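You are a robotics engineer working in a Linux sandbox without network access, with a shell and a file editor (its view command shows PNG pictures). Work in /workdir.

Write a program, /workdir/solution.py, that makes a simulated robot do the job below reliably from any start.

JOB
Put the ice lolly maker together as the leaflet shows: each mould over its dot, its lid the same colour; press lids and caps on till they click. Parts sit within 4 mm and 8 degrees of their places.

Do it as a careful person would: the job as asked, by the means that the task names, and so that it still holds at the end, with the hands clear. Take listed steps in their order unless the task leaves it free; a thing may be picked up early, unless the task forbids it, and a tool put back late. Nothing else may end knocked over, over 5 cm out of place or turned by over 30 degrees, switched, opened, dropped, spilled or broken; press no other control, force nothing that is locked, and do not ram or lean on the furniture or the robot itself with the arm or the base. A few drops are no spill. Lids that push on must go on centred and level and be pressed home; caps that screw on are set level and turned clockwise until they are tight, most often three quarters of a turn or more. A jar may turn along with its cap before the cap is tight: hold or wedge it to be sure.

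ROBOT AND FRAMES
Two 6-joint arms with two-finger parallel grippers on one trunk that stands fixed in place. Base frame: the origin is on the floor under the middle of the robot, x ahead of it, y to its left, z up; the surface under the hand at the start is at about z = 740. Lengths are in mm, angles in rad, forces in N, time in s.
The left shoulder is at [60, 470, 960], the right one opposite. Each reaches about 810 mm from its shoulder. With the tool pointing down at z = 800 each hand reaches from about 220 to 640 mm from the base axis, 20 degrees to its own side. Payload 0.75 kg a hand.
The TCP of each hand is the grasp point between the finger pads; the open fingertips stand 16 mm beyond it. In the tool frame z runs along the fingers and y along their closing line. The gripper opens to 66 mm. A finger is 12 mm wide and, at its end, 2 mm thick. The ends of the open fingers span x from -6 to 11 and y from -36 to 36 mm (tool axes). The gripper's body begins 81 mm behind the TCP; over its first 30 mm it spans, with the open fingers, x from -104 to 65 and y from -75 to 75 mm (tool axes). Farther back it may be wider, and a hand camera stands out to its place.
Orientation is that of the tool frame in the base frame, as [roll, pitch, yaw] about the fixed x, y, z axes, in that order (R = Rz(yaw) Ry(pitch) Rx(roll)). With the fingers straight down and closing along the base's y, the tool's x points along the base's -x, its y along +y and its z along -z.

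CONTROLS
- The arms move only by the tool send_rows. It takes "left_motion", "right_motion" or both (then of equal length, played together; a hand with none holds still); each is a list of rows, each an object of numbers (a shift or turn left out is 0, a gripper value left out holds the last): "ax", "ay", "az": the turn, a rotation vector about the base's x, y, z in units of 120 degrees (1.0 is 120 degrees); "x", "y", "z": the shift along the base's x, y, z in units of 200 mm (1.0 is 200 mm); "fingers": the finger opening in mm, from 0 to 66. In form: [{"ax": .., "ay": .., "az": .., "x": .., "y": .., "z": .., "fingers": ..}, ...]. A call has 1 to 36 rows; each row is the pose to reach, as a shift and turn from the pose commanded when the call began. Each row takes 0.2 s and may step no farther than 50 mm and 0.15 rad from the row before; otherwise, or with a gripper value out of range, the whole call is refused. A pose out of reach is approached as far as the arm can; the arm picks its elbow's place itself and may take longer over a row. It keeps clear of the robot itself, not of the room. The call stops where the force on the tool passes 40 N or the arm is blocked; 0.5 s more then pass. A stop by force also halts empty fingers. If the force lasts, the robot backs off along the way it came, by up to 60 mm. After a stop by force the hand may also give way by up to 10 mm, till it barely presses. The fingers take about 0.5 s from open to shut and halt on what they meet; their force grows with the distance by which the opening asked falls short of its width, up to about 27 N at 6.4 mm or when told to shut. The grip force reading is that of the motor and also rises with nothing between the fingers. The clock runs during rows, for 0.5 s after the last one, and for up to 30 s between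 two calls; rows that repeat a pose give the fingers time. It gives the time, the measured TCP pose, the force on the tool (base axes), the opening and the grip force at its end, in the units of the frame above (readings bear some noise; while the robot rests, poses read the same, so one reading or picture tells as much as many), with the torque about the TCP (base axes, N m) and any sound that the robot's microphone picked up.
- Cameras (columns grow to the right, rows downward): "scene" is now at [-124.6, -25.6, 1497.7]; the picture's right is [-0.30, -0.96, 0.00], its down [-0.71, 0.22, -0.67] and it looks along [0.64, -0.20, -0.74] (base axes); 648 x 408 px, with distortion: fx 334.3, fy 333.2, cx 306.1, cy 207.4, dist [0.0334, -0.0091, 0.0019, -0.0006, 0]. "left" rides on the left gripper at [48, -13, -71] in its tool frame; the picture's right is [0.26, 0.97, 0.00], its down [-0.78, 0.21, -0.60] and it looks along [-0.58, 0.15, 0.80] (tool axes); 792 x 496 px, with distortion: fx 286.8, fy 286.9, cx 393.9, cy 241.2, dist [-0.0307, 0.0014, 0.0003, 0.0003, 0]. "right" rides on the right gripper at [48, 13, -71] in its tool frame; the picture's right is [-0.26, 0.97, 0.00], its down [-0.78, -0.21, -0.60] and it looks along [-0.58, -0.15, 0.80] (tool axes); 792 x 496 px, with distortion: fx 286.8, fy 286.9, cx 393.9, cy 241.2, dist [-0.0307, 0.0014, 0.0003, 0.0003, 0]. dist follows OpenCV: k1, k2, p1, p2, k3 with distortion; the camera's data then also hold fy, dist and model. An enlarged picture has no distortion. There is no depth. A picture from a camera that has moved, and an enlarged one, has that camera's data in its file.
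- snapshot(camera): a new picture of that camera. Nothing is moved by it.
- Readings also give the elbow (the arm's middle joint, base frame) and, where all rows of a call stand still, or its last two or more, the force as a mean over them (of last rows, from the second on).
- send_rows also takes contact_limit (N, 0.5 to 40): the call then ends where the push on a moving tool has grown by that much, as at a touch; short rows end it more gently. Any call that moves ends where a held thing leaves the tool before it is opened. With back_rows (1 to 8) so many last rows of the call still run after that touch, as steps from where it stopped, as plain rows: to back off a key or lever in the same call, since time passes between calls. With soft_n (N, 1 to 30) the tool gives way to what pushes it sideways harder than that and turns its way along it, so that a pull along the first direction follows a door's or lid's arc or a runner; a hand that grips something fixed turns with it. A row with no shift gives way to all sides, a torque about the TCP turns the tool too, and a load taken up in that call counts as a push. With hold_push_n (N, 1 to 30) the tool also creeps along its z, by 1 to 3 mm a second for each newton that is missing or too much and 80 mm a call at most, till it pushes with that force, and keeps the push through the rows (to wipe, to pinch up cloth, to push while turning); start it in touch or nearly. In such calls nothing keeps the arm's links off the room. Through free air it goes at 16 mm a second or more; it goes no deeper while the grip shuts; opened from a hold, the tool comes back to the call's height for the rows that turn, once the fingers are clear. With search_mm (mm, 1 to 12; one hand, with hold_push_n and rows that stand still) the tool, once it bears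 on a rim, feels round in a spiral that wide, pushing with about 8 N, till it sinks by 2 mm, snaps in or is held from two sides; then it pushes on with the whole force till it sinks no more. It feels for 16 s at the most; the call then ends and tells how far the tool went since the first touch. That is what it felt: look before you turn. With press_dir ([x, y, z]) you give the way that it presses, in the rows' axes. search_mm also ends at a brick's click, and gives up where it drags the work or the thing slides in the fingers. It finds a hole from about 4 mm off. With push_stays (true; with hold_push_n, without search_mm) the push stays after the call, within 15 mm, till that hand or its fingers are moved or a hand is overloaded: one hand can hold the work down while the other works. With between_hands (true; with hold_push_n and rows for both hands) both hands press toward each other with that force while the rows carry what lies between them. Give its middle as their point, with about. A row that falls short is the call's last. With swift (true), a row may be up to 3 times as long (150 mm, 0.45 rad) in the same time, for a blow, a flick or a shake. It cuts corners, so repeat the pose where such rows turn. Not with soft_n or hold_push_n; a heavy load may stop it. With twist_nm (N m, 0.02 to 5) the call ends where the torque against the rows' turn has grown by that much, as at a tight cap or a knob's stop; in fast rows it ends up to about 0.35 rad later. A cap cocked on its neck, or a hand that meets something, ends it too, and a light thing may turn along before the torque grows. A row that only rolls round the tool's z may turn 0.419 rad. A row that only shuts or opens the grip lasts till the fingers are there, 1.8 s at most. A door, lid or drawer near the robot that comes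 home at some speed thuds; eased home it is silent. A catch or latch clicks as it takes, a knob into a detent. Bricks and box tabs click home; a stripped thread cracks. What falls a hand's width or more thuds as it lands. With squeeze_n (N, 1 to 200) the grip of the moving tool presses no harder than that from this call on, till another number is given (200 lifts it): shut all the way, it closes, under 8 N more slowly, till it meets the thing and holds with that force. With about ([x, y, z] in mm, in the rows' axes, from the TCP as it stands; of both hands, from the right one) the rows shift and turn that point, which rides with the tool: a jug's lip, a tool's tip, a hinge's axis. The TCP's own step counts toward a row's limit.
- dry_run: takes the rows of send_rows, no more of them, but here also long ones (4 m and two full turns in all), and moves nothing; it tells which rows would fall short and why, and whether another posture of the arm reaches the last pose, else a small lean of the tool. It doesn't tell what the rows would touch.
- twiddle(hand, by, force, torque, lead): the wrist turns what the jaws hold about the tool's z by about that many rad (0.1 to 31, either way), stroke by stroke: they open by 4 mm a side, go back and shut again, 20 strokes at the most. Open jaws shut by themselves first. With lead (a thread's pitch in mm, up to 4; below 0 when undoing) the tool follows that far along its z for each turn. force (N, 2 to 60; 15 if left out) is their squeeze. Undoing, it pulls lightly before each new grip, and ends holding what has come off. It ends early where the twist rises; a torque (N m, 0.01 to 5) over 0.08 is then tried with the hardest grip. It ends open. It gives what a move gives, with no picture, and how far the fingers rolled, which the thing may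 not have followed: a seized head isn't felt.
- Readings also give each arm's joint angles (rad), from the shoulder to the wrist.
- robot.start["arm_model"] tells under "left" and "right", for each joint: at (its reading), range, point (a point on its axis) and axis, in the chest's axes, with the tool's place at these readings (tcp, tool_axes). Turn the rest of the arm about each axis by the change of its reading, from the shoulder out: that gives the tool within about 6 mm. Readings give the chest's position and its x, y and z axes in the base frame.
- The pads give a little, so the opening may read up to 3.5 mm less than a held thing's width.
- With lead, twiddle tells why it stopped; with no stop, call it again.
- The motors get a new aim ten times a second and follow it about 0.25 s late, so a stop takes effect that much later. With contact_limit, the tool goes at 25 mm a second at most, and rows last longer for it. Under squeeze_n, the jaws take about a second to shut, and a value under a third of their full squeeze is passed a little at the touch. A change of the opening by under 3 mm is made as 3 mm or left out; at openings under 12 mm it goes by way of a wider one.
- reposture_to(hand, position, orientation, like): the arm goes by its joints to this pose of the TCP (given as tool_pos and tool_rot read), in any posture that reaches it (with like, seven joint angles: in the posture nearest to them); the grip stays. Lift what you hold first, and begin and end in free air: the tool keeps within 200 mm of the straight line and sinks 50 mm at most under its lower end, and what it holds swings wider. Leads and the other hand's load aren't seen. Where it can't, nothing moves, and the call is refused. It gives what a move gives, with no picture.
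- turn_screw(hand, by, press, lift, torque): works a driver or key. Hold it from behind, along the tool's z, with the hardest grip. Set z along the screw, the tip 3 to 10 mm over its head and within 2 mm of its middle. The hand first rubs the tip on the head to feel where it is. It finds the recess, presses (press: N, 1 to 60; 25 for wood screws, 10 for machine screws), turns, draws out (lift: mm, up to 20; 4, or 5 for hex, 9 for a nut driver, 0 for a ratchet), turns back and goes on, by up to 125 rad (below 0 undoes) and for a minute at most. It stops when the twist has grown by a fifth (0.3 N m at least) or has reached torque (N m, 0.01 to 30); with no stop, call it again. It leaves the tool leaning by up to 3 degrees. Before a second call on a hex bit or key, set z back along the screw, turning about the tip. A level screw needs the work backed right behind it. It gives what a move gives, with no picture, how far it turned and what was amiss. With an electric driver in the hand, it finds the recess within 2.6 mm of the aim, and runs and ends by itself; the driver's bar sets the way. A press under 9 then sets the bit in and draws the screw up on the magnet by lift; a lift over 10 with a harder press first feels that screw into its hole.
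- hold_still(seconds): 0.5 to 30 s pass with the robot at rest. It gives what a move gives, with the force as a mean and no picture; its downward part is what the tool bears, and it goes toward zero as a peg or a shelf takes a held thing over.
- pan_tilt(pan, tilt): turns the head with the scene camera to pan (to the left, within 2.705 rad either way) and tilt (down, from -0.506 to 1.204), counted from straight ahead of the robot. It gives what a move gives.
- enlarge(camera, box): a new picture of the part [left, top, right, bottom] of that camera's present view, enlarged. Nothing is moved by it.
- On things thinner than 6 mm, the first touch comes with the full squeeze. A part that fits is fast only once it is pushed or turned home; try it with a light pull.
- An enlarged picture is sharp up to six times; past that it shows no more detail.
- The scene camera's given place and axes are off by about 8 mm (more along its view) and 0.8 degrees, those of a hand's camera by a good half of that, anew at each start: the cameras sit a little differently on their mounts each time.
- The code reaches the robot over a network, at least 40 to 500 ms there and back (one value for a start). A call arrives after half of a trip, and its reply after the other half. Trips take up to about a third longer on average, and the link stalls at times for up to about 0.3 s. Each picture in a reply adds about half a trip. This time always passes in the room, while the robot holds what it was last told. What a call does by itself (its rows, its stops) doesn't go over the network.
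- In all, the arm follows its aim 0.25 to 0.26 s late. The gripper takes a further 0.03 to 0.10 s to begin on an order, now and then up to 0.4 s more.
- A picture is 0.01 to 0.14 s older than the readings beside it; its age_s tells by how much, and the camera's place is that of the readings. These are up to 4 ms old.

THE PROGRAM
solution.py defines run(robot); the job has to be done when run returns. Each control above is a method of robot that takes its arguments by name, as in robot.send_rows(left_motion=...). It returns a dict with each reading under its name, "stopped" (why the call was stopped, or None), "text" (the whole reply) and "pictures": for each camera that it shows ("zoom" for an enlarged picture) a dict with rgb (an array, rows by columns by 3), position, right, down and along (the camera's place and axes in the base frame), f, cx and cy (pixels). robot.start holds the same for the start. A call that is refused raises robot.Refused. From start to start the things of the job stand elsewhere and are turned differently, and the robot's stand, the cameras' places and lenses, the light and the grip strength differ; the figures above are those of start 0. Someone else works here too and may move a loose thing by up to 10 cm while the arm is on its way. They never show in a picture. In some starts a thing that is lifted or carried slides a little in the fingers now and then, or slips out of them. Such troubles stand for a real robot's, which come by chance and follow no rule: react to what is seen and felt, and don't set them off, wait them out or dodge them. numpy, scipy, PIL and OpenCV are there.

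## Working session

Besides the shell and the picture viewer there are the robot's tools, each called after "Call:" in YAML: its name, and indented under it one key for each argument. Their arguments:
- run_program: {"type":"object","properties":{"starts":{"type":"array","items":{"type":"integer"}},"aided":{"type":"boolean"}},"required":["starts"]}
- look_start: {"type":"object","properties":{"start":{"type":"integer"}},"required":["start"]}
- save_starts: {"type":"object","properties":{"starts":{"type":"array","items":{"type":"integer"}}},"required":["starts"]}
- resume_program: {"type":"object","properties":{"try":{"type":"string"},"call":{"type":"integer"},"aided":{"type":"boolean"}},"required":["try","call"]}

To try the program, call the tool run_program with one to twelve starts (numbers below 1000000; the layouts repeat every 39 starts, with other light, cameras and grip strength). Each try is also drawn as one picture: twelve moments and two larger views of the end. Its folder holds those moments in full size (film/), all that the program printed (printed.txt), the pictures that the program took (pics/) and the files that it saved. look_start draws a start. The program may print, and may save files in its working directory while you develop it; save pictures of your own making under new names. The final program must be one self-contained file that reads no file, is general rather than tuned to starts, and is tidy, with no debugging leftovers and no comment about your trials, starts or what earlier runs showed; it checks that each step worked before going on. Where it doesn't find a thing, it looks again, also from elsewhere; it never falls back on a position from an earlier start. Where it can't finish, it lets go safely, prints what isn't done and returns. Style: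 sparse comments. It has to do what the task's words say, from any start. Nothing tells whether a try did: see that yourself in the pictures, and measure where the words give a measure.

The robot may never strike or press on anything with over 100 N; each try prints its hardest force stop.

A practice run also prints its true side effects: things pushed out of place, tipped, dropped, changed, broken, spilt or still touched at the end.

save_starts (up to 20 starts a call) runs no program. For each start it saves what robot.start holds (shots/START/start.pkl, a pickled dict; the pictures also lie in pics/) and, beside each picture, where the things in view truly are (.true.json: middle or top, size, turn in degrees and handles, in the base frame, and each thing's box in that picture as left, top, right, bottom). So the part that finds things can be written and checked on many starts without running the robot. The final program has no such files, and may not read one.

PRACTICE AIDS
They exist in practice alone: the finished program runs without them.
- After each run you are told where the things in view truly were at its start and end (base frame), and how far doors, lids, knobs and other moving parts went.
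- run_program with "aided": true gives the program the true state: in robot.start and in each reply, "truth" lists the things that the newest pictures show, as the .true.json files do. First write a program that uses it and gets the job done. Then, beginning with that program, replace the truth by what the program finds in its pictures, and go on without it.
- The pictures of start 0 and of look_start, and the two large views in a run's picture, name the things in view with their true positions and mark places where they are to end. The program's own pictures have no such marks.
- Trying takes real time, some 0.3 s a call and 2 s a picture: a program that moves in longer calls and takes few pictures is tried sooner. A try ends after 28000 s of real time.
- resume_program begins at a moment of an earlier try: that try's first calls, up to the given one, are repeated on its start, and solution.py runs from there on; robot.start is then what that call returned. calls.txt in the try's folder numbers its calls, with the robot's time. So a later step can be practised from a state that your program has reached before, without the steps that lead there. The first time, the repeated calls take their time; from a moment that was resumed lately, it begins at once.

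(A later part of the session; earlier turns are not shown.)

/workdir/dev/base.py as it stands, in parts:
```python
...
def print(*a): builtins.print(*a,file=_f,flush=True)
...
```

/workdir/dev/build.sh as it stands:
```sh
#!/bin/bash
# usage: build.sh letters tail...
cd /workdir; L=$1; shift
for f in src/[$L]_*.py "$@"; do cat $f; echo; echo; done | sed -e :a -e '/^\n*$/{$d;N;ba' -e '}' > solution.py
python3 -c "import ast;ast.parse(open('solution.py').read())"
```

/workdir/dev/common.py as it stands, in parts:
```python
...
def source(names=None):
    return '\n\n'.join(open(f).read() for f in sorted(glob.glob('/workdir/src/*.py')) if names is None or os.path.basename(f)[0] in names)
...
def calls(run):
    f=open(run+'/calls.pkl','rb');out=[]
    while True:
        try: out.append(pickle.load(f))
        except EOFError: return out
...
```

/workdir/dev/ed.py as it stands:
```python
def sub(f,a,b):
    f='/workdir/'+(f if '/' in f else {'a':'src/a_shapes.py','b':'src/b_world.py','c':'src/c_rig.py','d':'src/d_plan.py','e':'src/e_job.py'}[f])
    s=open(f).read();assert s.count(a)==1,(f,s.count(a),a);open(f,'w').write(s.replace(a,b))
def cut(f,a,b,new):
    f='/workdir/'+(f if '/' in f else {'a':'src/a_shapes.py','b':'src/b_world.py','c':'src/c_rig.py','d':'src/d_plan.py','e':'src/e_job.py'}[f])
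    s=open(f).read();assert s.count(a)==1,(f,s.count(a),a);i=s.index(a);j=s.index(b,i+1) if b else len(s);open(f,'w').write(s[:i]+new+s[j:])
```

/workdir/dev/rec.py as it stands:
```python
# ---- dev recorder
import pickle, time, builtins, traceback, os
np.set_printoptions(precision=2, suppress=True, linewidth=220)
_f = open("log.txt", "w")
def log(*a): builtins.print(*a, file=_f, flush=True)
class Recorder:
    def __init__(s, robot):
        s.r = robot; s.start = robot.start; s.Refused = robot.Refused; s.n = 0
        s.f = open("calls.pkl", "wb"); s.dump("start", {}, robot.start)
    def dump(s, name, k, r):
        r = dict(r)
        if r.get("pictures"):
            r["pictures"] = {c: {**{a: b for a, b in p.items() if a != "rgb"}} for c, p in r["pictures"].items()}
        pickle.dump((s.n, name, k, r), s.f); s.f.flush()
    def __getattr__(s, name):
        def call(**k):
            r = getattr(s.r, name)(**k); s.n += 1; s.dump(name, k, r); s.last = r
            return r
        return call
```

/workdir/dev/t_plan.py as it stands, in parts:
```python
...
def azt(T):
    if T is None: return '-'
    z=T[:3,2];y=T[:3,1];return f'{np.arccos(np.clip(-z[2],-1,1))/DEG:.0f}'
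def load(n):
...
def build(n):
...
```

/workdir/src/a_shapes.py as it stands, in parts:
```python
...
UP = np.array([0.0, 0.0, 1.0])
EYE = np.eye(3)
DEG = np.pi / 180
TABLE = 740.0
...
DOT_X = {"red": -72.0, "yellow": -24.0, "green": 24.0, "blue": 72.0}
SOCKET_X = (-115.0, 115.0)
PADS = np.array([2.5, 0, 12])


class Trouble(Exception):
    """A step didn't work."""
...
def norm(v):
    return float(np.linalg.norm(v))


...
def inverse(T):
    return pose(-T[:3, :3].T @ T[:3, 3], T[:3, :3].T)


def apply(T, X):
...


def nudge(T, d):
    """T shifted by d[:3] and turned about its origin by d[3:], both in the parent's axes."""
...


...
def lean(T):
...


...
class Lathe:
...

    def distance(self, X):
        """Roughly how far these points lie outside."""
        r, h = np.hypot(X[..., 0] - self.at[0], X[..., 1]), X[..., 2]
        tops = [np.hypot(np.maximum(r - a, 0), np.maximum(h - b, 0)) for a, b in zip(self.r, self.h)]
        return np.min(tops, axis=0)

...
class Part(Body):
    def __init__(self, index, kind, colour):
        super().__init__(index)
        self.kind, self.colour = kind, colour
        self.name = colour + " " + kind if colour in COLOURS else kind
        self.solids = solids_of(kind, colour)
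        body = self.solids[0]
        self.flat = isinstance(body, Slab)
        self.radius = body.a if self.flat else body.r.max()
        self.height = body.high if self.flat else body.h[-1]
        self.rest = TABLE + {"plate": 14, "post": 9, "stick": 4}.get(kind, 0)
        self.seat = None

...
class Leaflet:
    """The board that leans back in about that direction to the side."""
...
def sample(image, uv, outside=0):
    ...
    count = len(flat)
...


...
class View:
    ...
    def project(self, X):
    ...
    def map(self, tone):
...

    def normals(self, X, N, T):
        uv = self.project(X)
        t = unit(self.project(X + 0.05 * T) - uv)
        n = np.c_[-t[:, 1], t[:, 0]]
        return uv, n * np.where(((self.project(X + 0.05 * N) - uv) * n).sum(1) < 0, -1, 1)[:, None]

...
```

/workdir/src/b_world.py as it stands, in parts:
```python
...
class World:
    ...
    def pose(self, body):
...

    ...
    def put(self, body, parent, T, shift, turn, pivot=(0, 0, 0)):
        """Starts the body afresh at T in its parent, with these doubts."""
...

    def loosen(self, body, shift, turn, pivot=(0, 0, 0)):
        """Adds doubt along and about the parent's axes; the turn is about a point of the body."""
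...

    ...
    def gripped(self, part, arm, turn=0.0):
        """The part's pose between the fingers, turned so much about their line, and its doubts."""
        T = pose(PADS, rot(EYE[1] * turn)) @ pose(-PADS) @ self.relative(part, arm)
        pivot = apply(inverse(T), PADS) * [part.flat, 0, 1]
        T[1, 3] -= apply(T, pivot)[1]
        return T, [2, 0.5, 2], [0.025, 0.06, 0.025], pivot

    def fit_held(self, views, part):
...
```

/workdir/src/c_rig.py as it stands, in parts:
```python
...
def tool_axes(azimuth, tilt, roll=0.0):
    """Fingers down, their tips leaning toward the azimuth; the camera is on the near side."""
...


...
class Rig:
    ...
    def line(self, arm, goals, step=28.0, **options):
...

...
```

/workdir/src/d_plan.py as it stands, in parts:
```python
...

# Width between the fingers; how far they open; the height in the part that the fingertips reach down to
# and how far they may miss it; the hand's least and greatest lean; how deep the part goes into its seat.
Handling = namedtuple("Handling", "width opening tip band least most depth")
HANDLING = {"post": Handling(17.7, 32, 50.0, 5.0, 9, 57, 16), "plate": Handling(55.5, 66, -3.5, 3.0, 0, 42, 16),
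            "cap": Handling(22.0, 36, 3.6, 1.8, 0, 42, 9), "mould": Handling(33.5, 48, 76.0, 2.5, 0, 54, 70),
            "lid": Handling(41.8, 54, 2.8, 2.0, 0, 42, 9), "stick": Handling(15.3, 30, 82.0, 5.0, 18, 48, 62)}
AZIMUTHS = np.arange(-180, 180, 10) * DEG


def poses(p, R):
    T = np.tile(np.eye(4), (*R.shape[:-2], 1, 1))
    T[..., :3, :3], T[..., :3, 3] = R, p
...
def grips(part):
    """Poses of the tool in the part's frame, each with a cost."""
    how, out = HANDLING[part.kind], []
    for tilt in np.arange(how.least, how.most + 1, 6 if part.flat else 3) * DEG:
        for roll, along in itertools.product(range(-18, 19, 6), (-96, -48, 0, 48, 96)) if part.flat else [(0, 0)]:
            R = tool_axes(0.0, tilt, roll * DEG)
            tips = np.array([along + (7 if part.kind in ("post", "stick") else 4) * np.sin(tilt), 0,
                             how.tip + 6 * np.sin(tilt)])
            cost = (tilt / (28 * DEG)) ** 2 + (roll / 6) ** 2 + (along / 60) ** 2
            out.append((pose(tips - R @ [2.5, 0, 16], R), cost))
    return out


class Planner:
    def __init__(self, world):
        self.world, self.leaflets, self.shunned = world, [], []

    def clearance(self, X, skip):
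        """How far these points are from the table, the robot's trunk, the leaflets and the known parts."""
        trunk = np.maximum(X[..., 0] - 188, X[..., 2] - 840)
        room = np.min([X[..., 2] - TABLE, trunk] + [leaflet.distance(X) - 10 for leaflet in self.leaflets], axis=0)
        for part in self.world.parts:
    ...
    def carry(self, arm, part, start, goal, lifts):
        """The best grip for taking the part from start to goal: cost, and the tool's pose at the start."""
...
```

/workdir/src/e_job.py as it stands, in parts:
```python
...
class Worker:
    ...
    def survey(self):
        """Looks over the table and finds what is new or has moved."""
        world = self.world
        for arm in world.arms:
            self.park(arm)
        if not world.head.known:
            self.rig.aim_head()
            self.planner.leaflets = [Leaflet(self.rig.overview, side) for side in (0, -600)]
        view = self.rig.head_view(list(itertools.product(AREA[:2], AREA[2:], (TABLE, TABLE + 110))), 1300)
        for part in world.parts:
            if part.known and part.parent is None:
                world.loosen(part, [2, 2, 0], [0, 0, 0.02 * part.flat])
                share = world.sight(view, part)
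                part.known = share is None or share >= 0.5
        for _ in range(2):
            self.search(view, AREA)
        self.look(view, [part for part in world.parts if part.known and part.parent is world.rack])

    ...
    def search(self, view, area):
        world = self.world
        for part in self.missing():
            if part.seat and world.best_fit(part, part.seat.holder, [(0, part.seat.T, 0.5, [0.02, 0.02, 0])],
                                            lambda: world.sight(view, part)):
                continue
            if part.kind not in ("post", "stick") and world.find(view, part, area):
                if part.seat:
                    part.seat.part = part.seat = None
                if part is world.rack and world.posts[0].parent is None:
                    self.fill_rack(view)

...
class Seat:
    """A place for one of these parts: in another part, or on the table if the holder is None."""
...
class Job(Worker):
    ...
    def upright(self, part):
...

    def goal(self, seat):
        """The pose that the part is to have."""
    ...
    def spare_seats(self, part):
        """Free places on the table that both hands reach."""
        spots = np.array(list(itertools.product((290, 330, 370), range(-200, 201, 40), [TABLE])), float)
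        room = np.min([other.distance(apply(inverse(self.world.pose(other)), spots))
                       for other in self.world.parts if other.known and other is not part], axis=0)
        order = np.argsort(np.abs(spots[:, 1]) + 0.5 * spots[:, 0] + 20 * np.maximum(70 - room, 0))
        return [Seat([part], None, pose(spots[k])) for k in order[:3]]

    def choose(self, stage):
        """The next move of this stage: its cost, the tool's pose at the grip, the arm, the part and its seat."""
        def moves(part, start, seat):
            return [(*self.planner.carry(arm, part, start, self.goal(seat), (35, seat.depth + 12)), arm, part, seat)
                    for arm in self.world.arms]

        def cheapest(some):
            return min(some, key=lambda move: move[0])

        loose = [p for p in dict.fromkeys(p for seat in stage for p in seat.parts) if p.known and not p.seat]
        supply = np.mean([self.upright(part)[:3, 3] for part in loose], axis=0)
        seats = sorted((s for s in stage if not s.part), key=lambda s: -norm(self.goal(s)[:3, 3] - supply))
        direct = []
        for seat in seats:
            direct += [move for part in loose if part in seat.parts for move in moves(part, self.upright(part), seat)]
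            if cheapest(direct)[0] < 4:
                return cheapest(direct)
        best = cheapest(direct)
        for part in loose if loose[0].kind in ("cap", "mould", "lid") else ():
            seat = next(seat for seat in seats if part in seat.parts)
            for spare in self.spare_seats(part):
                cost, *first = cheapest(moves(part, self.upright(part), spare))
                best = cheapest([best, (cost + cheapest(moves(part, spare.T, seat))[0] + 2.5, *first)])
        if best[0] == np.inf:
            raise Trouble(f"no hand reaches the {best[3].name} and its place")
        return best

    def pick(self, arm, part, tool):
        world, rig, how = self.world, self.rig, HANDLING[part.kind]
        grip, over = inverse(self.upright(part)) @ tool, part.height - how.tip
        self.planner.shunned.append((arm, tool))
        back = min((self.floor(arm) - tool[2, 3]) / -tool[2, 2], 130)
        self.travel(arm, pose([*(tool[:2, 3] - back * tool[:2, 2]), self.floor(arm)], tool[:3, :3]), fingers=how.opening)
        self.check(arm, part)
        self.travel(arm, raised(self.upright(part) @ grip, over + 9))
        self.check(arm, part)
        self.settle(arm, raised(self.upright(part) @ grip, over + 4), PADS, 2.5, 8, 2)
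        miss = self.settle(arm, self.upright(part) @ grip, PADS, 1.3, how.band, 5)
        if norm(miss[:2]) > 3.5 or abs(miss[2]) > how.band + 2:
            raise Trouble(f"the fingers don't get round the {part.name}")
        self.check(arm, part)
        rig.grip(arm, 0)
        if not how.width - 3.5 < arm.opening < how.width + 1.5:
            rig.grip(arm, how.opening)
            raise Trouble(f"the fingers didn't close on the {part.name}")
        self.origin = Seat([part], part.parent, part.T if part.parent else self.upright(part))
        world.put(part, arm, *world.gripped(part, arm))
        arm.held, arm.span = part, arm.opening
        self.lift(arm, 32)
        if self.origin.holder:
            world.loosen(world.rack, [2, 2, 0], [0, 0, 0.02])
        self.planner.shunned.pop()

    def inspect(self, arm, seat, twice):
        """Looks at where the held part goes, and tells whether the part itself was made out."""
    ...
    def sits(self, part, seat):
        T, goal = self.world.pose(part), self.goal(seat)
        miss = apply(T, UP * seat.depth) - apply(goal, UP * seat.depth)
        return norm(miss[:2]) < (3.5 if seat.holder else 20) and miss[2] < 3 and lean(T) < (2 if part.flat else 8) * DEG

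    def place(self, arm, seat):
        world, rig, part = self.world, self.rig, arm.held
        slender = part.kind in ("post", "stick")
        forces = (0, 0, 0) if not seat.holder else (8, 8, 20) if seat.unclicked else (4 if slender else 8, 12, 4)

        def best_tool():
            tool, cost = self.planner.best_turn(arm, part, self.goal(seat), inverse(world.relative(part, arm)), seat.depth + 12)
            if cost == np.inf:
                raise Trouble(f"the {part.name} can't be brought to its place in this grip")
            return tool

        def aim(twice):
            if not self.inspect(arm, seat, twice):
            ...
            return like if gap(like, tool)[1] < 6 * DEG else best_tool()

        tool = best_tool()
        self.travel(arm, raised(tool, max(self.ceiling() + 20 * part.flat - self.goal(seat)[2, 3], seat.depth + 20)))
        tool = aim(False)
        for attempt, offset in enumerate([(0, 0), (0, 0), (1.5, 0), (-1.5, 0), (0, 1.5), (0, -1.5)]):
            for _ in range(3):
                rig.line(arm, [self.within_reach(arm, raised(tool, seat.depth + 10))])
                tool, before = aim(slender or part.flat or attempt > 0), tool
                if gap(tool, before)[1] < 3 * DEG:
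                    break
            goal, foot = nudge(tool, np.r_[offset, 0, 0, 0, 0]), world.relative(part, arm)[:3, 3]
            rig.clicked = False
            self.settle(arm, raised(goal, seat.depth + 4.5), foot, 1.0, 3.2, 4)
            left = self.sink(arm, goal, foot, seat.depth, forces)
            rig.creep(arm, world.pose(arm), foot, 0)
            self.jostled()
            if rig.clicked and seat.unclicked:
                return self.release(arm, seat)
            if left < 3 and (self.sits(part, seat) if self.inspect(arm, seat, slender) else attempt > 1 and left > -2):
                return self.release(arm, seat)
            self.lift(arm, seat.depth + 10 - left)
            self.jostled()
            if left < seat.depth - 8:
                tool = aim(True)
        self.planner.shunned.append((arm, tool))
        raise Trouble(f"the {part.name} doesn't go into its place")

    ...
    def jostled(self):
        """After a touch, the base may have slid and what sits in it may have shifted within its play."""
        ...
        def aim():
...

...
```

```bash
cd /workdir/dev && python3 - <<'E'
from ed import *
sub('e','''            self.planner.leaflets = [Leaflet(self.rig.overview, side) for side in (0, -600)]
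''','''            self.planner.leaflets = [Leaflet(self.rig.overview, side) for side in (0, -600)]
            self.table_edge = self.rig.overview.table_edge()
''')
sub('e','''        spots = np.array(list(itertools.product((290, 330, 370), range(-200, 201, 40), [TABLE])), float)
''','''        spots = np.array(list(itertools.product((50, 75, 100), range(-200, 201, 25), [TABLE]))) + EYE[0] * self.table_edge
''')
sub('a','''    def normals(self, X, N, T):
''','''    def table_edge(self):
        """How far ahead the light table top begins."""
        grid = np.mgrid[180:440:5, -200:200:10, TABLE:TABLE + 1][..., 0].transpose(1, 2, 0)
        light = np.median(sample(self.image, self.project(grid)).max(2), axis=1)
        return grid[np.argmax(light > (light.min() + np.median(light[-16:])) / 2), 0, 0]

    def normals(self, X, N, T):
''')
sub('a','''PADS = np.array([2.5, 0, 12])
''','''PADS = np.array([2.5, 0, 12])
# The plate is taken by the strip between a mould's hole and its edge, this far from its middle line.
STRIP = 21.5
''')
sub('d','Handling(55.5, 66, -3.5, 3.0, 0, 42, 16)','Handling(14.0, 36, -3.5, 2.5, 0, 36, 16)')
cut('d','''    for tilt in np.arange(how.least, how.most + 1, 6 if''','''class Planner''','''    ways = itertools.product(range(-18, 19, 6), DOT_X.values(), (-STRIP, STRIP)) if part.flat else [(0, 0, 0)]
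    for (roll, along, across), tilt in itertools.product(ways, range(how.least, how.most + 1, 6 if part.flat else 3)):
        R, slant = tool_axes(0.0, tilt * DEG, roll * DEG), np.sin(tilt * DEG)
        tips = [along + {"post": 7, "stick": 7, "plate": 10}.get(part.kind, 4) * slant, across, how.tip + 6 * slant]
        out.append((pose(tips - R @ [2.5, 0, 16], R), (tilt / 28) ** 2 + (roll / 8) ** 2 + (along / 60) ** 2))
    return out


''')
sub('b','''        pivot = apply(inverse(T), PADS) * [part.flat, 0, 1]
        T[1, 3] -= apply(T, pivot)[1]
        return T, [2, 0.5, 2], [0.025, 0.06, 0.025], pivot
''','''        x, y, z = apply(inverse(T), PADS)
        pivot = np.array([x, np.sign(y) * STRIP, z] if part.flat else [0, 0, z])
        T[1, 3] -= apply(T, pivot)[1]
        return T, [2, 0.5 + part.flat, 2], [0.025 + 0.04 * part.flat, 0.06, 0.025], pivot
''')
E
cat > short.py <<'E'
_init=Job.__init__
def _short(s,robot):
    _init(s,robot);s.stages=s.stages[:NST];s.seats=[x for st in s.stages for x in st]
Job.__init__=_short
NST=2
E
python3 - <<'E'
# where the finger's section at the plate's top and bottom lies about the hole's middle
import numpy as np
for t in (0,12,24,36):
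    s,c=np.sin(np.radians(t)),np.cos(np.radians(t))
    out=[]
    for z in (0,7):
        xs=[]
        for u,k in((-6,-.34),(6,.22)):
            # tip edge point u along the lean, edge widening k per mm back
            p=np.array([u*c,-3.5+6*s+u*s]);d=np.array([-s+k*c,c+k*s]);l=(z-p[1])/d[1]
            xs.append(p[0]+d[0]*l if l>0 else -6*c+(z+3.5)/max(s,1e-6)*c)
        out.append(np.round([np.mean(xs),xs[1]-xs[0]],1))
    print(t,out,10*s)
E
```

```text
0 [array([-0.2, 14. ]), array([-0.6, 17.9])] 0.0
12 [array([-1. , 13.8]), array([-3.1, 18. ])] 2.0791169081775935
24 [array([-3.2, 11.1]), array([-5.4, 19.5])] 4.067366430758002
36 [array([-4.9,  9.8]), array([-8.2, 23.1])] 5.877852522924732
```

```bash
cd /workdir && sed -i 's/"plate": 10}/"plate": 12}/' src/d_plan.py && dev/build.sh abcde dev/rec.py dev/short.py dev/trace.py
```

```text
(no output)
```

Call:
run_program:
  starts: [12,16,18,13]
  aided: true

```text
start 12: the program ran to its end; ended at 225 s after 144 calls; force stops 0; side effects: none; picture: runs/016_start12/film.png
truly, at the start (base frame, mm): lolly stand base middle [480.0, -27.0, 754.0], turned -95.0 degrees; mould plate middle [624.0, 22.0, 757.0], turned -93.0 degrees; stand post middle [525.0, -205.0, 793.0], turned -86.0 degrees; stand post middle [575.0, -202.0, 793.0], turned -86.0 degrees; red lolly mould middle [363.0, 0.0, 784.0], turned -89.0 degrees; lolly stick middle [528.0, -250.0, 795.0], turned -86.0 degrees; yellow lolly mould middle [640.0, 211.0, 784.0], turned -59.0 degrees; lolly stick middle [531.0, -295.0, 795.0], turned -86.0 degrees; green lolly mould middle [518.0, 180.0, 784.0], turned -135.0 degrees; lolly stick middle [578.0, -247.0, 795.0], turned -86.0 degrees; blue lolly mould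 middle [353.0, 223.0, 784.0], turned -10.0 degrees; lolly stick middle [581.0, -292.0, 795.0], turned -86.0 degrees; post cap middle [357.0, 107.0, 748.0], turned 155.0 degrees; post cap middle [307.0, -232.0, 748.0], turned 33.0 degrees; red mould lid middle [411.0, -307.0, 750.0], turned -125.0 degrees; yellow mould lid middle [363.0, -175.0, 750.0], turned 175.0 degrees
truly, at the end (base frame, mm): lolly stand base middle [480.0, -27.0, 754.0], turned -95.0 degrees; mould plate middle [481.0, -26.0, 827.0], turned -95.0 degrees; stand post middle [491.0, 88.0, 796.0], turned 11.0 degrees; stand post middle [469.0, -141.0, 796.0], turned -10.0 degrees; red lolly mould middle [363.0, 0.0, 784.0], turned -89.0 degrees; lolly stick middle [525.0, -256.0, 795.0], turned -85.0 degrees; yellow lolly mould middle [640.0, 211.0, 784.0], turned -59.0 degrees; lolly stick middle [529.0, -301.0, 795.0], turned -85.0 degrees; green lolly mould middle [518.0, 180.0, 784.0], turned -135.0 degrees; lolly stick middle [575.0, -252.0, 795.0], turned -84.0 degrees; blue lolly mould middle [353.0, 223.0, 784.0], turned -10.0 degrees; lolly stick middle [579.0, -296.0, 795.0], turned -85.0 degrees; post cap middle [357.0, 107.0, 748.0], turned 155.0 degrees; post cap middle [307.0, -232.0, 748.0], turned 33.0 degrees; red mould lid middle [411.0, -307.0, 750.0], turned -125.0 degrees; yellow mould lid middle [363.0, -175.0, 750.0], turned 175.0 degrees
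Trouble: the fingers didn't close on the plate.
The lolly maker is put together.

start 16: the program ran to its end; ended at 207 s after 115 calls; force stops 0; side effects: none; picture: runs/016_start16/film.png
truly, at the start (base frame, mm): lolly stand base middle [514.0, -49.0, 754.0], turned -83.0 degrees; mould plate middle [640.0, -55.0, 757.0], turned -90.0 degrees; stand post middle [552.0, -287.0, 793.0], turned -72.0 degrees; stand post middle [599.0, -271.0, 793.0], turned -72.0 degrees; red lolly mould middle [542.0, 140.0, 784.0], turned 164.0 degrees; lolly stick middle [565.0, -329.0, 795.0], turned -72.0 degrees; yellow lolly mould middle [615.0, 173.0, 784.0], turned 37.0 degrees; lolly stick middle [579.0, -372.0, 795.0], turned -72.0 degrees; green lolly mould middle [469.0, 192.0, 784.0], turned 127.0 degrees; lolly stick middle [613.0, -314.0, 795.0], turned -72.0 degrees; blue lolly mould middle [368.0, 198.0, 784.0], turned -174.0 degrees; lolly stick middle [627.0, -357.0, 795.0], turned -72.0 degrees; post cap middle [407.0, -129.0, 748.0], turned 13.0 degrees; post cap middle [720.0, -259.0, 748.0], turned 46.0 degrees; red mould lid middle [452.0, -369.0, 750.0], turned 168.0 degrees; yellow mould lid middle [365.0, -395.0, 750.0], turned -130.0 degrees
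truly, at the end (base frame, mm): lolly stand base middle [514.0, -49.0, 754.0], turned -84.0 degrees; mould plate middle [514.0, -48.0, 827.0], turned -84.0 degrees; stand post middle [502.0, 65.0, 796.0], turned -2.0 degrees; stand post middle [526.0, -163.0, 796.0], turned -9.0 degrees; red lolly mould middle [542.0, 140.0, 784.0], turned 164.0 degrees; lolly stick middle [562.0, -333.0, 795.0], turned -70.0 degrees; yellow lolly mould middle [615.0, 173.0, 784.0], turned 37.0 degrees; lolly stick middle [578.0, -375.0, 795.0], turned -70.0 degrees; green lolly mould middle [469.0, 192.0, 784.0], turned 127.0 degrees; lolly stick middle [609.0, -315.0, 795.0], turned -70.0 degrees; blue lolly mould middle [368.0, 198.0, 784.0], turned -174.0 degrees; lolly stick middle [625.0, -357.0, 795.0], turned -70.0 degrees; post cap middle [407.0, -129.0, 748.0], turned 13.0 degrees; post cap middle [720.0, -259.0, 748.0], turned 46.0 degrees; red mould lid middle [452.0, -369.0, 750.0], turned 168.0 degrees; yellow mould lid middle [365.0, -395.0, 750.0], turned -130.0 degrees
The lolly maker is put together.

start 18: the program ran to its end; ended at 281 s after 153 calls; force stops 0; side effects: none; picture: runs/016_start18/film.png
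truly, at the start (base frame, mm): lolly stand base middle [451.0, -93.0, 754.0], turned 91.0 degrees; mould plate middle [614.0, -47.0, 757.0], turned -83.0 degrees; stand post middle [511.0, -319.0, 793.0], turned -92.0 degrees; stand post middle [561.0, -321.0, 793.0], turned -92.0 degrees; red lolly mould middle [371.0, 230.0, 784.0], turned -12.0 degrees; lolly stick middle [510.0, -364.0, 795.0], turned -92.0 degrees; yellow lolly mould middle [323.0, 87.0, 784.0], turned 69.0 degrees; lolly stick middle [508.0, -409.0, 795.0], turned -92.0 degrees; green lolly mould middle [309.0, -40.0, 784.0], turned 13.0 degrees; lolly stick middle [560.0, -366.0, 795.0], turned -92.0 degrees; blue lolly mould middle [424.0, 124.0, 784.0], turned -92.0 degrees; lolly stick middle [558.0, -411.0, 795.0], turned -92.0 degrees; post cap middle [486.0, 149.0, 748.0], turned -98.0 degrees; post cap middle [446.0, -288.0, 748.0], turned -115.0 degrees; red mould lid middle [322.0, -373.0, 750.0], turned -84.0 degrees; yellow mould lid middle [402.0, -413.0, 750.0], turned -40.0 degrees
truly, at the end (base frame, mm): lolly stand base middle [451.0, -92.0, 754.0], turned 91.0 degrees; mould plate middle [451.0, -92.0, 828.0], turned -89.0 degrees; stand post middle [449.0, 22.0, 796.0], turned -3.0 degrees; stand post middle [453.0, -207.0, 796.0], turned 0.0 degrees; red lolly mould middle [371.0, 230.0, 784.0], turned -12.0 degrees; lolly stick middle [507.0, -365.0, 795.0], turned -90.0 degrees; yellow lolly mould middle [323.0, 87.0, 784.0], turned 69.0 degrees; lolly stick middle [507.0, -411.0, 795.0], turned -90.0 degrees; green lolly mould middle [309.0, -40.0, 784.0], turned 13.0 degrees; lolly stick middle [557.0, -365.0, 795.0], turned -90.0 degrees; blue lolly mould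 middle [424.0, 124.0, 784.0], turned -92.0 degrees; lolly stick middle [557.0, -410.0, 795.0], turned -90.0 degrees; post cap middle [446.0, -288.0, 748.0], turned -115.0 degrees; red mould lid middle [322.0, -373.0, 750.0], turned -84.0 degrees; yellow mould lid middle [402.0, -413.0, 750.0], turned -40.0 degrees; green mould lid middle [669.0, -420.0, 750.0], turned -156.0 degrees
Trouble: the fingers didn't close on the plate.
The lolly maker is put together.

start 13: the program ran to its end; ended at 143 s after 90 calls; force stops 0; side effects: none; picture: runs/016_start13/film.png
truly, at the start (base frame, mm): lolly stand base middle [476.0, 35.0, 754.0], turned -95.0 degrees; mould plate middle [587.0, 12.0, 757.0], turned -89.0 degrees; stand post middle [461.0, -165.0, 793.0], turned -87.0 degrees; stand post middle [511.0, -163.0, 793.0], turned -87.0 degrees; red lolly mould middle [372.0, 229.0, 784.0], turned 19.0 degrees; lolly stick middle [463.0, -210.0, 795.0], turned -87.0 degrees; yellow lolly mould middle [302.0, 302.0, 784.0], turned -21.0 degrees; lolly stick middle [465.0, -255.0, 795.0], turned -87.0 degrees; green lolly mould middle [292.0, -69.0, 784.0], turned 91.0 degrees; lolly stick middle [513.0, -208.0, 795.0], turned -87.0 degrees; blue lolly mould middle [466.0, 228.0, 784.0], turned 13.0 degrees; lolly stick middle [515.0, -253.0, 795.0], turned -87.0 degrees; post cap middle [435.0, -308.0, 748.0], turned 179.0 degrees; post cap middle [322.0, 75.0, 748.0], turned -79.0 degrees; red mould lid middle [349.0, -141.0, 750.0], turned -7.0 degrees; yellow mould lid middle [496.0, -321.0, 750.0], turned -19.0 degrees
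truly, at the end (base frame, mm): lolly stand base middle [476.0, 36.0, 754.0], turned -95.0 degrees; mould plate middle [587.0, 12.0, 757.0], turned -89.0 degrees; stand post middle [457.0, -168.0, 793.0], turned -86.0 degrees; stand post middle [466.0, -79.0, 796.0], turned -120.0 degrees; red lolly mould middle [372.0, 229.0, 784.0], turned 19.0 degrees; lolly stick middle [460.0, -213.0, 795.0], turned -86.0 degrees; yellow lolly mould middle [302.0, 302.0, 784.0], turned -21.0 degrees; lolly stick middle [463.0, -258.0, 795.0], turned -86.0 degrees; green lolly mould middle [292.0, -69.0, 784.0], turned 91.0 degrees; lolly stick middle [510.0, -209.0, 795.0], turned -86.0 degrees; blue lolly mould middle [466.0, 228.0, 784.0], turned 13.0 degrees; lolly stick middle [513.0, -254.0, 795.0], turned -86.0 degrees; post cap middle [435.0, -308.0, 748.0], turned 179.0 degrees; post cap middle [322.0, 75.0, 748.0], turned -79.0 degrees; red mould lid middle [349.0, -141.0, 750.0], turned -7.0 degrees; yellow mould lid middle [496.0, -321.0, 750.0], turned -19.0 degrees
Trouble: no hand reaches the post and its place.
Trouble: no hand reaches the post and its place.
Trouble: no hand reaches the post and its place.
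Trouble: no hand reaches the post and its place.
Trouble: no hand reaches the post and its place.
Trouble: no hand reaches the post and its place.
Trouble: no hand reaches the post and its place.
Not done: post on the base, plate on the base
```

```bash
cd /workdir; for s in 12 16 18; do sed -n '/plate at/,$p' runs/016_start$s/log.txt | grep -v "stick=" | cut -c1-200; python3 - <<E
import pickle
f=open('/workdir/runs/016_start$s/calls.pkl','rb');o=[]
while True:
    try:n,name,k,r=pickle.load(f)
    except EOFError:break
    for s in 'left','right':
        if name=='send_rows' and k.get(s+'_motion',[{}])[0].get('fingers')==0: o.append((n,r[s+'_opening']))
print(o)
E
done; grep -E "at \[|TROUBLE" runs/016_start13/log.txt | head -5
```

```text
[80] plate at [630.  21.] -> base [0. 0.] left cost 8.7 az-88 tilt27 cpu 1.5 real 161
  [83] look left plate=0.85/d1.9 | 
  [85] look left plate=0.93/d0.1 | 
  [86] settle 1 [-1.   1.8  1.1] 0.5deg
  [87] settle 1 [0.4 0.9 2.3] 1.1deg
  [88] look left plate=0.91/d0.3 | 
[90] TROUBLE the fingers didn't close on the plate
[98] plate at [635.  22.] -> base [0. 0.] right cost 11.5 az80 tilt35 cpu 1.5 real 187
  [100] look right plate=0.85/d1.0 | 
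  [102] look right plate=0.93/d0.9 | 
  [102] settle 0 [-1.3 -1.9 -0.9] 0.3deg
  [104] settle 2 [ 0.2 -0.7  0.4] 0.4deg
  [105] look right plate=0.97/d0.5 | 
  [109] look right base=1.00/d1.0 post=-X/d1.1 post=0.83/d1.0 | 
  [109] HELD plate True [0.94] d5.4 6.2deg lean 7.0
  [111] look right base=1.00/d0.4 post=-X/d0.4 post=-X/d0.5 | 
  [112] look head base=0.95/d0.1 post=0.94/d0.1 post=0.97/d0.1 | 
  [112] look held plate True [0.97 0.98] d0.1 0.2deg lean 0.4
  [115] settle 3 [-0.3  0.7  0.5] 0.3deg
  [122] sink p0:15.7(0,-0)F3 p0:11.1(-0,-0)F4 p0:7.3(-0,1)F3 p0:2.4(-1,0)F2 p0:0.4(1,-1)F3 p0:0.3(1,-1)F3 p4:-2.4(0,-1)F4
  [124] look right base=0.97/d0.4 post=-X/d0.3 post=-X/d0.4 | 
  [124] HELD plate True [0.95] d3.2 5.0deg lean 4.5
  [124] NOT SITTING [-0.6  0.7  1.1] 4.5
  [126] look right base=1.00/d0.4 post=-X/d0.5 post=-X/d0.4 | 
  [127] look head base=0.96/d0.3 post=1.00/d0.7 post=1.00/d0.7 | 
  [127] look held plate True [0.98 0.99] d0.5 0.6deg lean 5.1
  [129] look right base=1.00/d0.3 post=-X/d0.3 post=-X/d0.3 | 
  [130] look head base=0.97/d0.0 post=1.00/d0.1 post=1.00/d0.1 | 
  [130] look held plate True [0.96 0.97] d0.0 0.0deg lean 0.2
  [131] settle 1 [ 0.5 -0.2  1.1] 0.1deg
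  [137] sink p0:19.6(2,1)F3 p0:15.4(-0,0)F2 p0:9.7(-1,-1)F3 p0:6.4(1,-0)F3 p0:-0.5(-0,-1)F2 p4:-2.0(-1,-0)F9
  [139] look right base=0.92/d0.4 post=-X/d0.4 post=-X/d0.4 | 
  [139] look held plate True [0.96] d1.9 2.6deg lean 2.0
  [139] look sits [-0.2  1.3  0.2] 2.0
  [139] release az81 tilt29 opening 10.4 span 11.5
  [142] look right plate=0.97/d0.9 base=0.93/d0.3 | 
  [144] look head post=0.94/d0.6 post=0.94/d0.5 plate=0.99/d0.3 base=0.99/d0.2 | 
[144] END real 260 cpu 31
[(29, 16.3), (61, 16.3), (89, 10.4), (106, 11.5)]
[81] plate at [639. -54.] -> base [0. 0.] right cost 8.1 az86 tilt36 cpu 1.5 real 178
  [83] look right plate=0.88/d0.9 | 
  [85] look right plate=0.96/d0.2 | 
  [86] settle 1 [-0.6 -0.4  3.9] 0.9deg
  [88] settle 2 [0.4 0.2 0.4] 0.8deg
  [89] look right plate=0.87/d0.3 | 
  [93] look right base=1.00/d0.6 post=-X/d0.4 post=0.93/d0.7 | 
  [93] HELD plate True [0.89] d5.2 0.3deg lean 0.5
  [95] look right base=0.99/d0.4 post=0.95/d0.2 post=-X/d0.5 | 
  [96] look head base=0.99/d0.1 post=1.00/d0.2 post=1.00/d0.8 | 
  [96] look held plate True [0.92 0.99] d2.4 2.6deg lean 3.1
  [98] look right base=1.00/d0.4 post=1.00/d0.5 post=-X/d0.5 | 
  [99] look head base=0.99/d0.0 post=1.00/d0.1 post=1.00/d0.0 | 
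  [99] look held plate True [0.88 0.97] d0.2 0.1deg lean 0.3
  [102] settle 3 [ 1.  -0.2 -0.3] 0.6deg
  [108] sink p0:15.8(-1,1)F3 p0:9.4(-2,-0)F2 p0:4.8(-1,1)F3 p0:0.1(-2,-0)F4 p0:-0.0(-1,1)F5 p4:-0.4(-1,1)F9
  [110] look right base=1.00/d0.4 post=0.95/d1.1 post=-X/d0.4 | 
  [110] look held plate True [0.95] d0.3 0.6deg lean 1.0
  [110] look sits [-1.3  0.7 -0.5] 1.0
  [110] release az89 tilt37 opening 11.2 span 11.8
  [113] look right plate=0.97/d0.9 base=0.92/d0.3 | 
  [115] look head post=1.00/d0.9 post=1.00/d1.0 plate=0.98/d0.1 base=0.99/d0.1 | 
[115] END real 244 cpu 26
[(30, 16.3), (62, 16.3), (90, 11.8)]
[89] plate at [612. -56.] -> base [0. 0.] right cost 6.6 az93 tilt22 cpu 1.5 real 192
  [91] look right plate=0.82/d1.7 | 
  [93] look right plate=0.97/d1.2 | 
  [93] settle 0 [-1.4  0.1  4.6] 0.2deg
  [95] settle 2 [ 0.4  0.4 -1.1] 0.4deg
  [96] look right plate=0.90/d0.2 | 
[98] TROUBLE the fingers didn't close on the plate
[106] plate at [613. -56.] -> base [0. 0.] right cost 6.9 az89 tilt32 cpu 1.5 real 221
  [108] look right plate=0.93/d1.2 | 
  [110] look right plate=0.95/d0.8 | 
  [112] settle 2 [-0.3 -1.2 -1.6] 0.5deg
  [115] settle 3 [ 0.1  0.1 -0.5] 0.4deg
  [116] look right plate=0.90/d0.3 | 
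  [120] look right base=1.00/d1.6 post=-X/d1.5 post=0.94/d1.5 | 
  [120] look held plate True [0.94] d1.8 1.8deg lean 3.1
  [122] look right base=1.00/d0.4 post=-X/d0.3 post=-X/d0.6 | 
  [123] look head base=0.98/d0.1 post=0.31X/d0.1 post=0.94/d0.1 | 
  [123] look held plate True [0.91 0.93] d0.1 0.1deg lean 0.6
  [124] settle 1 [ 0.8  0.3 -0.6] 0.3deg
  [130] sink p0:16.3(2,-0)F4 p0:10.0(-1,-1)F0 p0:5.8(1,-0)F3 p0:0.5(0,-0)F2 p0:-0.5(0,-0)F3 p4:-1.5(1,0)F9
  [132] look right base=1.00/d0.5 post=-X/d0.7 post=-X/d0.3 | 
  [132] HELD plate True [0.93] d1.7 3.9deg lean 3.1
  [132] NOT SITTING [-1.8  0.4  0.6] 3.1
  [134] look right base=1.00/d0.3 post=-X/d0.3 post=-X/d0.3 | 
  [135] look head base=0.98/d0.2 post=0.63/d0.6 post=1.00/d0.5 | 
  [135] look held plate True [0.9  0.91] d0.3 0.3deg lean 3.1
  [137] look right base=0.98/d0.2 post=-X/d0.2 post=-X/d0.2 | 
  [138] look head base=0.99/d0.0 post=0.77/d0.2 post=1.00/d0.2 | 
  [138] look held plate True [0.87 0.91] d0.1 0.1deg lean 0.2
  [140] settle 2 [ 0.7 -0.2 -0.3] 0.3deg
  [146] sink p0:14.9(1,-1)F2 p0:9.9(2,-1)F2 p0:4.6(1,0)F2 p0:2.3(3,1)F3 p0:-0.1(1,0)F2 p4:-0.4(1,1)F6
  [148] look right base=0.97/d0.4 post=-X/d0.4 post=-X/d0.4 | 
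  [148] look held plate True [0.95] d0.3 0.5deg lean 0.3
  [148] look sits [1.  1.3 0.5] 0.3
  [148] release az86 tilt29 opening 10.8 span 11.5
  [151] look right plate=0.94/d0.2 base=0.93/d0.3 | 
  [153] look head post=0.95/d0.5 post=0.95/d0.7 plate=1.00/d0.2 base=0.99/d0.2 | 
[153] END real 309 cpu 31
[(38, 16.5), (67, 16.5), (97, 10.0), (117, 11.5)]
[21] post at [ 512. -157.] -> base [115.   0.] right cost 0.3 az83 tilt9 cpu 0.4 real 70
[53] TROUBLE no hand reaches the post and its place
[60] TROUBLE no hand reaches the post and its place
[66] TROUBLE no hand reaches the post and its place
[72] TROUBLE no hand reaches the post and its place
```

```bash
cd /workdir/dev && python3 - <<'E'
from ed import *
sub('d','Handling(14.0, 36,','Handling(12.0, 36,')
cut('e','''    def choose(self, stage):''','''    def pick(''','''    def choose(self, stage):
        """The next move: its cost, the tool's pose at the grip, the arm, the part and its seat.

        Far seats come first. What no one hand carries well goes by way of the table or of a nearer seat.
        """
        def cheapest(moves):
            return min(moves, key=lambda move: move[0])

        def move(part, start, seat, extra):
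            lifts = (35 if start[2, 3] < TABLE + 20 else seat.depth + 12, seat.depth + 12)
            cost, tool, arm = cheapest((*self.planner.carry(arm, part, start, self.goal(seat), lifts), arm)
                                       for arm in self.world.arms)
            return cost + extra, tool, arm, part, seat

        loose = [p for p in dict.fromkeys(p for seat in stage for p in seat.parts) if p.known and not p.seat]
        supply = np.mean([self.upright(part)[:3, 3] for part in loose], axis=0)
        seats, moves = sorted(stage, key=lambda s: -norm(self.goal(s)[:3, 3] - supply)), []
        for k, seat in enumerate(seats):
            parts = [part for part in loose if part in seat.parts and not seat.part]
            moves += [move(part, self.upright(part), seat, 0) for part in parts]
            if parts and cheapest(moves)[0] > 4:
                nearer = seats[k + 1:] if parts[0].slender else []
                moves += [move(s.part, self.upright(s.part), seat, 1) for s in nearer if s.part]
                for stop in [s for s in nearer if not s.part] + self.spare_seats(parts[0]):
                    onward = move(parts[0], self.goal(stop), seat, 2)[0]
                    moves += [move(part, self.upright(part), stop, onward) for part in parts]
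            if parts and cheapest(moves)[0] < 7:
                break
        if cheapest(moves)[0] == np.inf:
            raise Trouble(f"no hand reaches the {loose[0].name} and its place")
        return cheapest(moves)

''')
sub('e','''        """Free places on the table that both hands reach."""
''','''        """Free places on the table that both hands reach, if the part can stand there."""
        if part.flat or part.slender:
            return []
''')
sub('a','''        self.flat = isinstance(body, Slab)
''','''        self.flat, self.slender = isinstance(body, Slab), kind in ("post", "stick")
''')
sub('e','''        self.origin = Seat([part], part.parent, part.T if part.parent else self.upright(part))
''','''        self.origin = part.seat or Seat([part], part.parent, part.T if part.parent else self.upright(part))
        part.unseat()
''')
sub('e','''        if self.origin.holder:
            world.loosen(world.rack, [2, 2, 0], [0, 0, 0.02])
''','''        if self.origin.holder is world.rack:
            world.loosen(world.rack, [2, 2, 0], [0, 0, 0.02])
        elif self.origin.holder:
            self.jostled()
''')
sub('e','''                if part.seat:
                    part.seat.part = part.seat = None
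''','''                part.unseat()
''')
sub('e','''            if part.kind not in ("post", "stick") and world.find''','''            if not part.slender and world.find''')
sub('a','''    def distance(self, X):
        return np.min([solid''','''    def unseat(self):
        if self.seat:
            self.seat.part = self.seat = None

    def distance(self, X):
        return np.min([solid''')
sub('e','''        slender = part.kind in ("post", "stick")
        forces = (0, 0, 0) if not seat.holder else (8, 8, 20) if seat.unclicked else (4 if slender else 8, 12, 4)
''','''        forces = (0, 0, 0) if not seat.holder else (8, 8, 20) if seat.unclicked else HANDLING[part.kind].forces
''')
sub('e','aim(slender or part.flat','aim(part.slender or part.flat')
sub('e','self.inspect(arm, seat, slender)','self.inspect(arm, seat, part.slender)')
sub('e','''        forces = (0, 0, 0) if not seat.holder else (8, 8, 20) if seat.unclicked else HANDLING[part.kind].forces
''','''        forces = HANDLING[part.kind].forces if seat.holder else (0, 0, 0)
''')
cut('d','# Width between','AZIMUTHS =','''# Width between the fingers; how far they open; the height in the part that the fingertips reach down to
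# and how far they may miss it; the hand's least and greatest lean; how deep the part goes into its seat;
# how hard it may be pushed at the rim, on the way in and at the end.
Handling = namedtuple("Handling", "width opening tip band least most depth forces")
HANDLING = {"post": Handling(17.7, 32, 50.0, 5.0, 9, 57, 16, (4, 12, 4)),
            "plate": Handling(12.0, 36, -3.5, 2.5, 0, 36, 16, (4, 8, 0)),
            "cap": Handling(22.0, 36, 3.6, 1.8, 0, 42, 9, (8, 8, 20)),
            "mould": Handling(33.5, 48, 76.0, 2.5, 0, 54, 70, (8, 12, 4)),
            "lid": Handling(41.8, 54, 2.8, 2.0, 0, 42, 9, (8, 8, 20)),
            "stick": Handling(15.3, 30, 82.0, 5.0, 18, 48, 62, (4, 12, 4))}
''')
cut('e','''        T, goal = self.world.pose(part), self.goal(seat)
        miss = apply(T, UP * seat.depth)''','''    def place(''','''        T = inverse(self.goal(seat)) @ self.world.pose(part)
        if part.flat:
            ends = apply(T, np.outer(SOCKET_X, EYE[0]))
            return norm(T[:2, 3]) < 3.5 and np.abs(ends[:, 1]).max() < 5 and ends[:, 2].max() < 6 and lean(T) < 8 * DEG
        miss = apply(T, UP * seat.depth) - UP * seat.depth
        return norm(miss[:2]) < (3.5 if seat.holder else 20) and miss[2] < 3 and lean(T) < 8 * DEG

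''')
E
grep -n "unseat" -A3 ../src/a_shapes.py
```

```text
246:    def unseat(self):
247-        if self.seat:
248-            self.seat.part = self.seat = None
249-
```

```bash
cd /workdir/dev && cat > t_choose.py <<'E'
import t_plan
from t_plan import *
exec(source('e'),t_plan.__dict__)
J=t_plan.Job
def sim(n,shift):
    def init(s,robot): s.world=build(n);s.planner=Planner(s.world)
    t_plan.Worker.__init__=init;j=J(None);w=j.world
    for p in w.parts:
        if p.known: p.T=nudge(p.T,np.r_[shift,0,0,0,0])
    B=w.base.T;j.table_edge=B[0,3]-205
    L=Leaflet.__new__(Leaflet);L.T=pose([max(w.plate.T[0,3]+60,B[0,3]+175),B[1,3],740]);j.planner.leaflets=[L]
    out=f'{n} ';t0=time.time()
    for st in j.stages:
        out+='| '+st[0].parts[0].kind[:2]+' '
        for s in st:
            p=s.parts[0]
            if not p.known and len(s.parts)==1: w.put(p,s.holder,s.T,1,0);s.part,p.seat=p,s
        while not all(s.part for s in st):
            if not all(p.known for p in st[0].parts): out+='?';break
            try: c,tool,arm,p,seat=j.choose(st)
            except Trouble as e: out+='FAIL ';return out
            out+=f'{arm.name[0]}{azt(tool)}/{c:.0f}'+('T' if not seat.holder else 'o' if p.seat else '')+' '
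            p.unseat();w.put(p,seat.holder,seat.T,1,0)
            if seat in j.seats: seat.part,p.seat=p,seat
    return out+f'{time.time()-t0:.0f}s'
shift=[float(x) for x in sys.argv[1].split(',')]
for n in (map(int,sys.argv[2:]) if sys.argv[2:] else range(20)): print(sim(n,shift),flush=True)
E
python3 t_choose.py 10,8 > /tmp/c1.txt & python3 t_choose.py 40,40 2 6 7 13 16 12 > /tmp/c2.txt; wait; cat /tmp/c1.txt; echo; cat /tmp/c2.txt
```

```text
0 | po r33/2 r9/0 | pl l25/3 | ca r9/0 l0/1 | mo l30/2 l21/1 l12/0 l3/0 | li r24/2 r15/1 | st r27/1 r18/1 r18/0 r18/1 2s
1 | po r30/2 r9/0 | pl r19/2 | ca l9/3T r0/0 l15/1 | mo l39/3 l30/1 r15/0 l12/0 | li r21/1 r12/1 | st r24/1 r18/0 r18/0 r18/0 4s
2 | po r45/5 r9/0 | pl r27/7 | ca r15/1 l15/1 | mo r36/2 l27/5 l21/5 l15/0 | li r36/3 r42/300 | st r42/3 r30/2 r21/1 r18/0 6s
3 | po r27/1 r9/0 | pl r25/3 | ca l27/1 r0/0 | mo l9/2T r6/0 l36/5T r6/0 r33/2 l54/10T r12/0 | li r18/1 r12/0 | st r21/1 r18/0 r18/0 r18/0 6s
4 | po r24/1 r9/0 | pl r12/1 | ca r0/0 l6/0 | mo l42/3 l33/2 l24/1 l21/1 | li r18/1 r9/0 | st r21/1 r18/0 r18/1 r18/1 2s
5 | po r18/1 r9/0 | pl r12/1 | ca r3/0 l15/2 | mo r30/2 l42/4 l33/2 r12/0 | li r15/1 r9/0 | st r18/0 r18/0 r18/1 r18/1 2s
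6 | po r39/4 r30/2 | pl r30/10 | ca r15/0 l24/1 | mo l6/2T r15/0 l6/3T r21/1 l39/3 l30/3 | li l30/2 r27/2 | st r39/3 r30/1 r24/1 r18/0 5s
7 | po r9/6 l39/4o r27/2 | pl l31/4 | ca r27/1 l12/2 | mo l33/2 l24/1 l18/1 l12/4 | li r42/4 r33/3 | st r45/4 r36/2 r27/1 r21/1 5s
8 | po r39/4 r9/0 | pl l30/4 | ca r6/0 l6/0 | mo l39/3 l30/2 l21/1 l36/3 | li r36/3 r42/302 | st r39/3 r30/1 r21/1 r18/0 4s
9 | po r39/4 r9/1 | pl l25/3 | ca l18/0 r9/0 | mo r18/1 l21/1 l12/0 l6/0 | li r33/2 r24/1 | st r36/3 r27/1 r18/1 r18/0 3s
10 | po r9/4 l27/2o r9/0 | pl r25/2 | ca r21/1 l0/0 | mo l18/1 l18/0 l3/0 l0/4 | li r36/3 l21/2 | st r42/3 r30/2 r21/1 r18/0 4s
11 | po r24/1 r9/0 | pl r18/1 | ca l12/2T r0/0 l12/3 | mo r12/0 l33/2 l24/1 l15/0 | li r18/1 r9/0 | st r21/1 r18/0 r18/0 r18/0 3s
12 | po r42/4 r21/1 | pl l30/11 | ca l9/0 r0/0 | mo l42/4 l33/2 l27/1 l18/1 | li r36/3 r24/2 | st r39/3 r30/1 r21/1 r18/0 3s
13 | po r9/5 l36/4o r9/1 | pl l19/5 | ca l3/0 r12/0 | mo l30/2 l21/1 l15/1 l9/0 | li l30/2 r36/3 | st r21/4 l33/3o r42/3 r30/2 r21/1 6s
14 | po r42/4 r9/1 | pl r36/8 | ca r0/3T l18/1 r9/0 | mo l36/3 r24/1 l18/1 l9/1 | li r36/3 r30/2 | st r42/3 r33/2 r24/1 r18/1 5s
15 | po r33/2 r9/0 | pl r19/2 | ca l3/0 r0/0 | mo l36/3 r15/0 l21/1 l9/0 | li r27/1 r21/1 | st r30/2 r18/1 r18/1 r18/1 2s
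16 | po r39/4 r18/1 | pl r40/12 | ca l33/3 r42/396 | mo l6/3T r18/0 l42/4 l33/2 l24/1 | li r36/3 r30/2 | st r39/3 r30/2 r24/1 r18/1 5s
17 | po r33/2 r9/1 | pl r25/3 | ca r12/0 l24/2 | mo r33/2 l30/2 l24/1 l15/1 | li l15/0 r15/1 | st r27/1 r18/0 r18/0 r18/0 3s
18 | po r24/1 r9/0 | pl r27/7 | ca r0/0 l18/1 | mo l24/3T r0/0 r21/1 r12/0 l24/1 | li r0/0 r0/0 | st r21/1 r18/0 r18/0 r18/0 3s
19 | po r30/2 r9/0 | pl r31/4 | ca r30/2 r15/2 | mo l39/3 l30/2 l18/1 l12/0 | li r21/2 r15/1 | st r27/1 r18/1 r18/1 r18/1 3s

2 | po r12/6 l39/4o r18/1 | pl l38/44 | ca r27/1 l15/1 | mo l36/2 l27/5 l21/5 l15/1 | li r6/3T l15/0 FAIL 
6 | po r24/2 r51/8o r39/5 | pl FAIL 
7 | po r21/7 l36/4o r33/4 | pl l31/5 | ca l39/3 l24/5 | mo l33/5 l24/1 l18/2 l12/4 | li r9/2T l12/0 l33/3 | st r30/5 l36/3o r48/5 r39/3 r30/1 9s
13 | po r24/5 l33/3o r27/2 | pl l32/6 | ca l6/0 r21/1 | mo l27/2 l21/1 l15/1 l9/0 | li l30/2 r9/3T l15/0 | st r33/5 l30/3o r33/5 l30/3o r42/3 r33/2 8s
16 | po r21/1 r54/8 | pl FAIL 
12 | po r24/1 l45/6o r30/2 | pl l30/12 | ca l9/0 r12/1 | mo l39/3 l33/2 l30/1 l18/1 | li r6/3T l18/1 r36/3 | st r48/5 r39/3 r30/2 r24/1 6s
```

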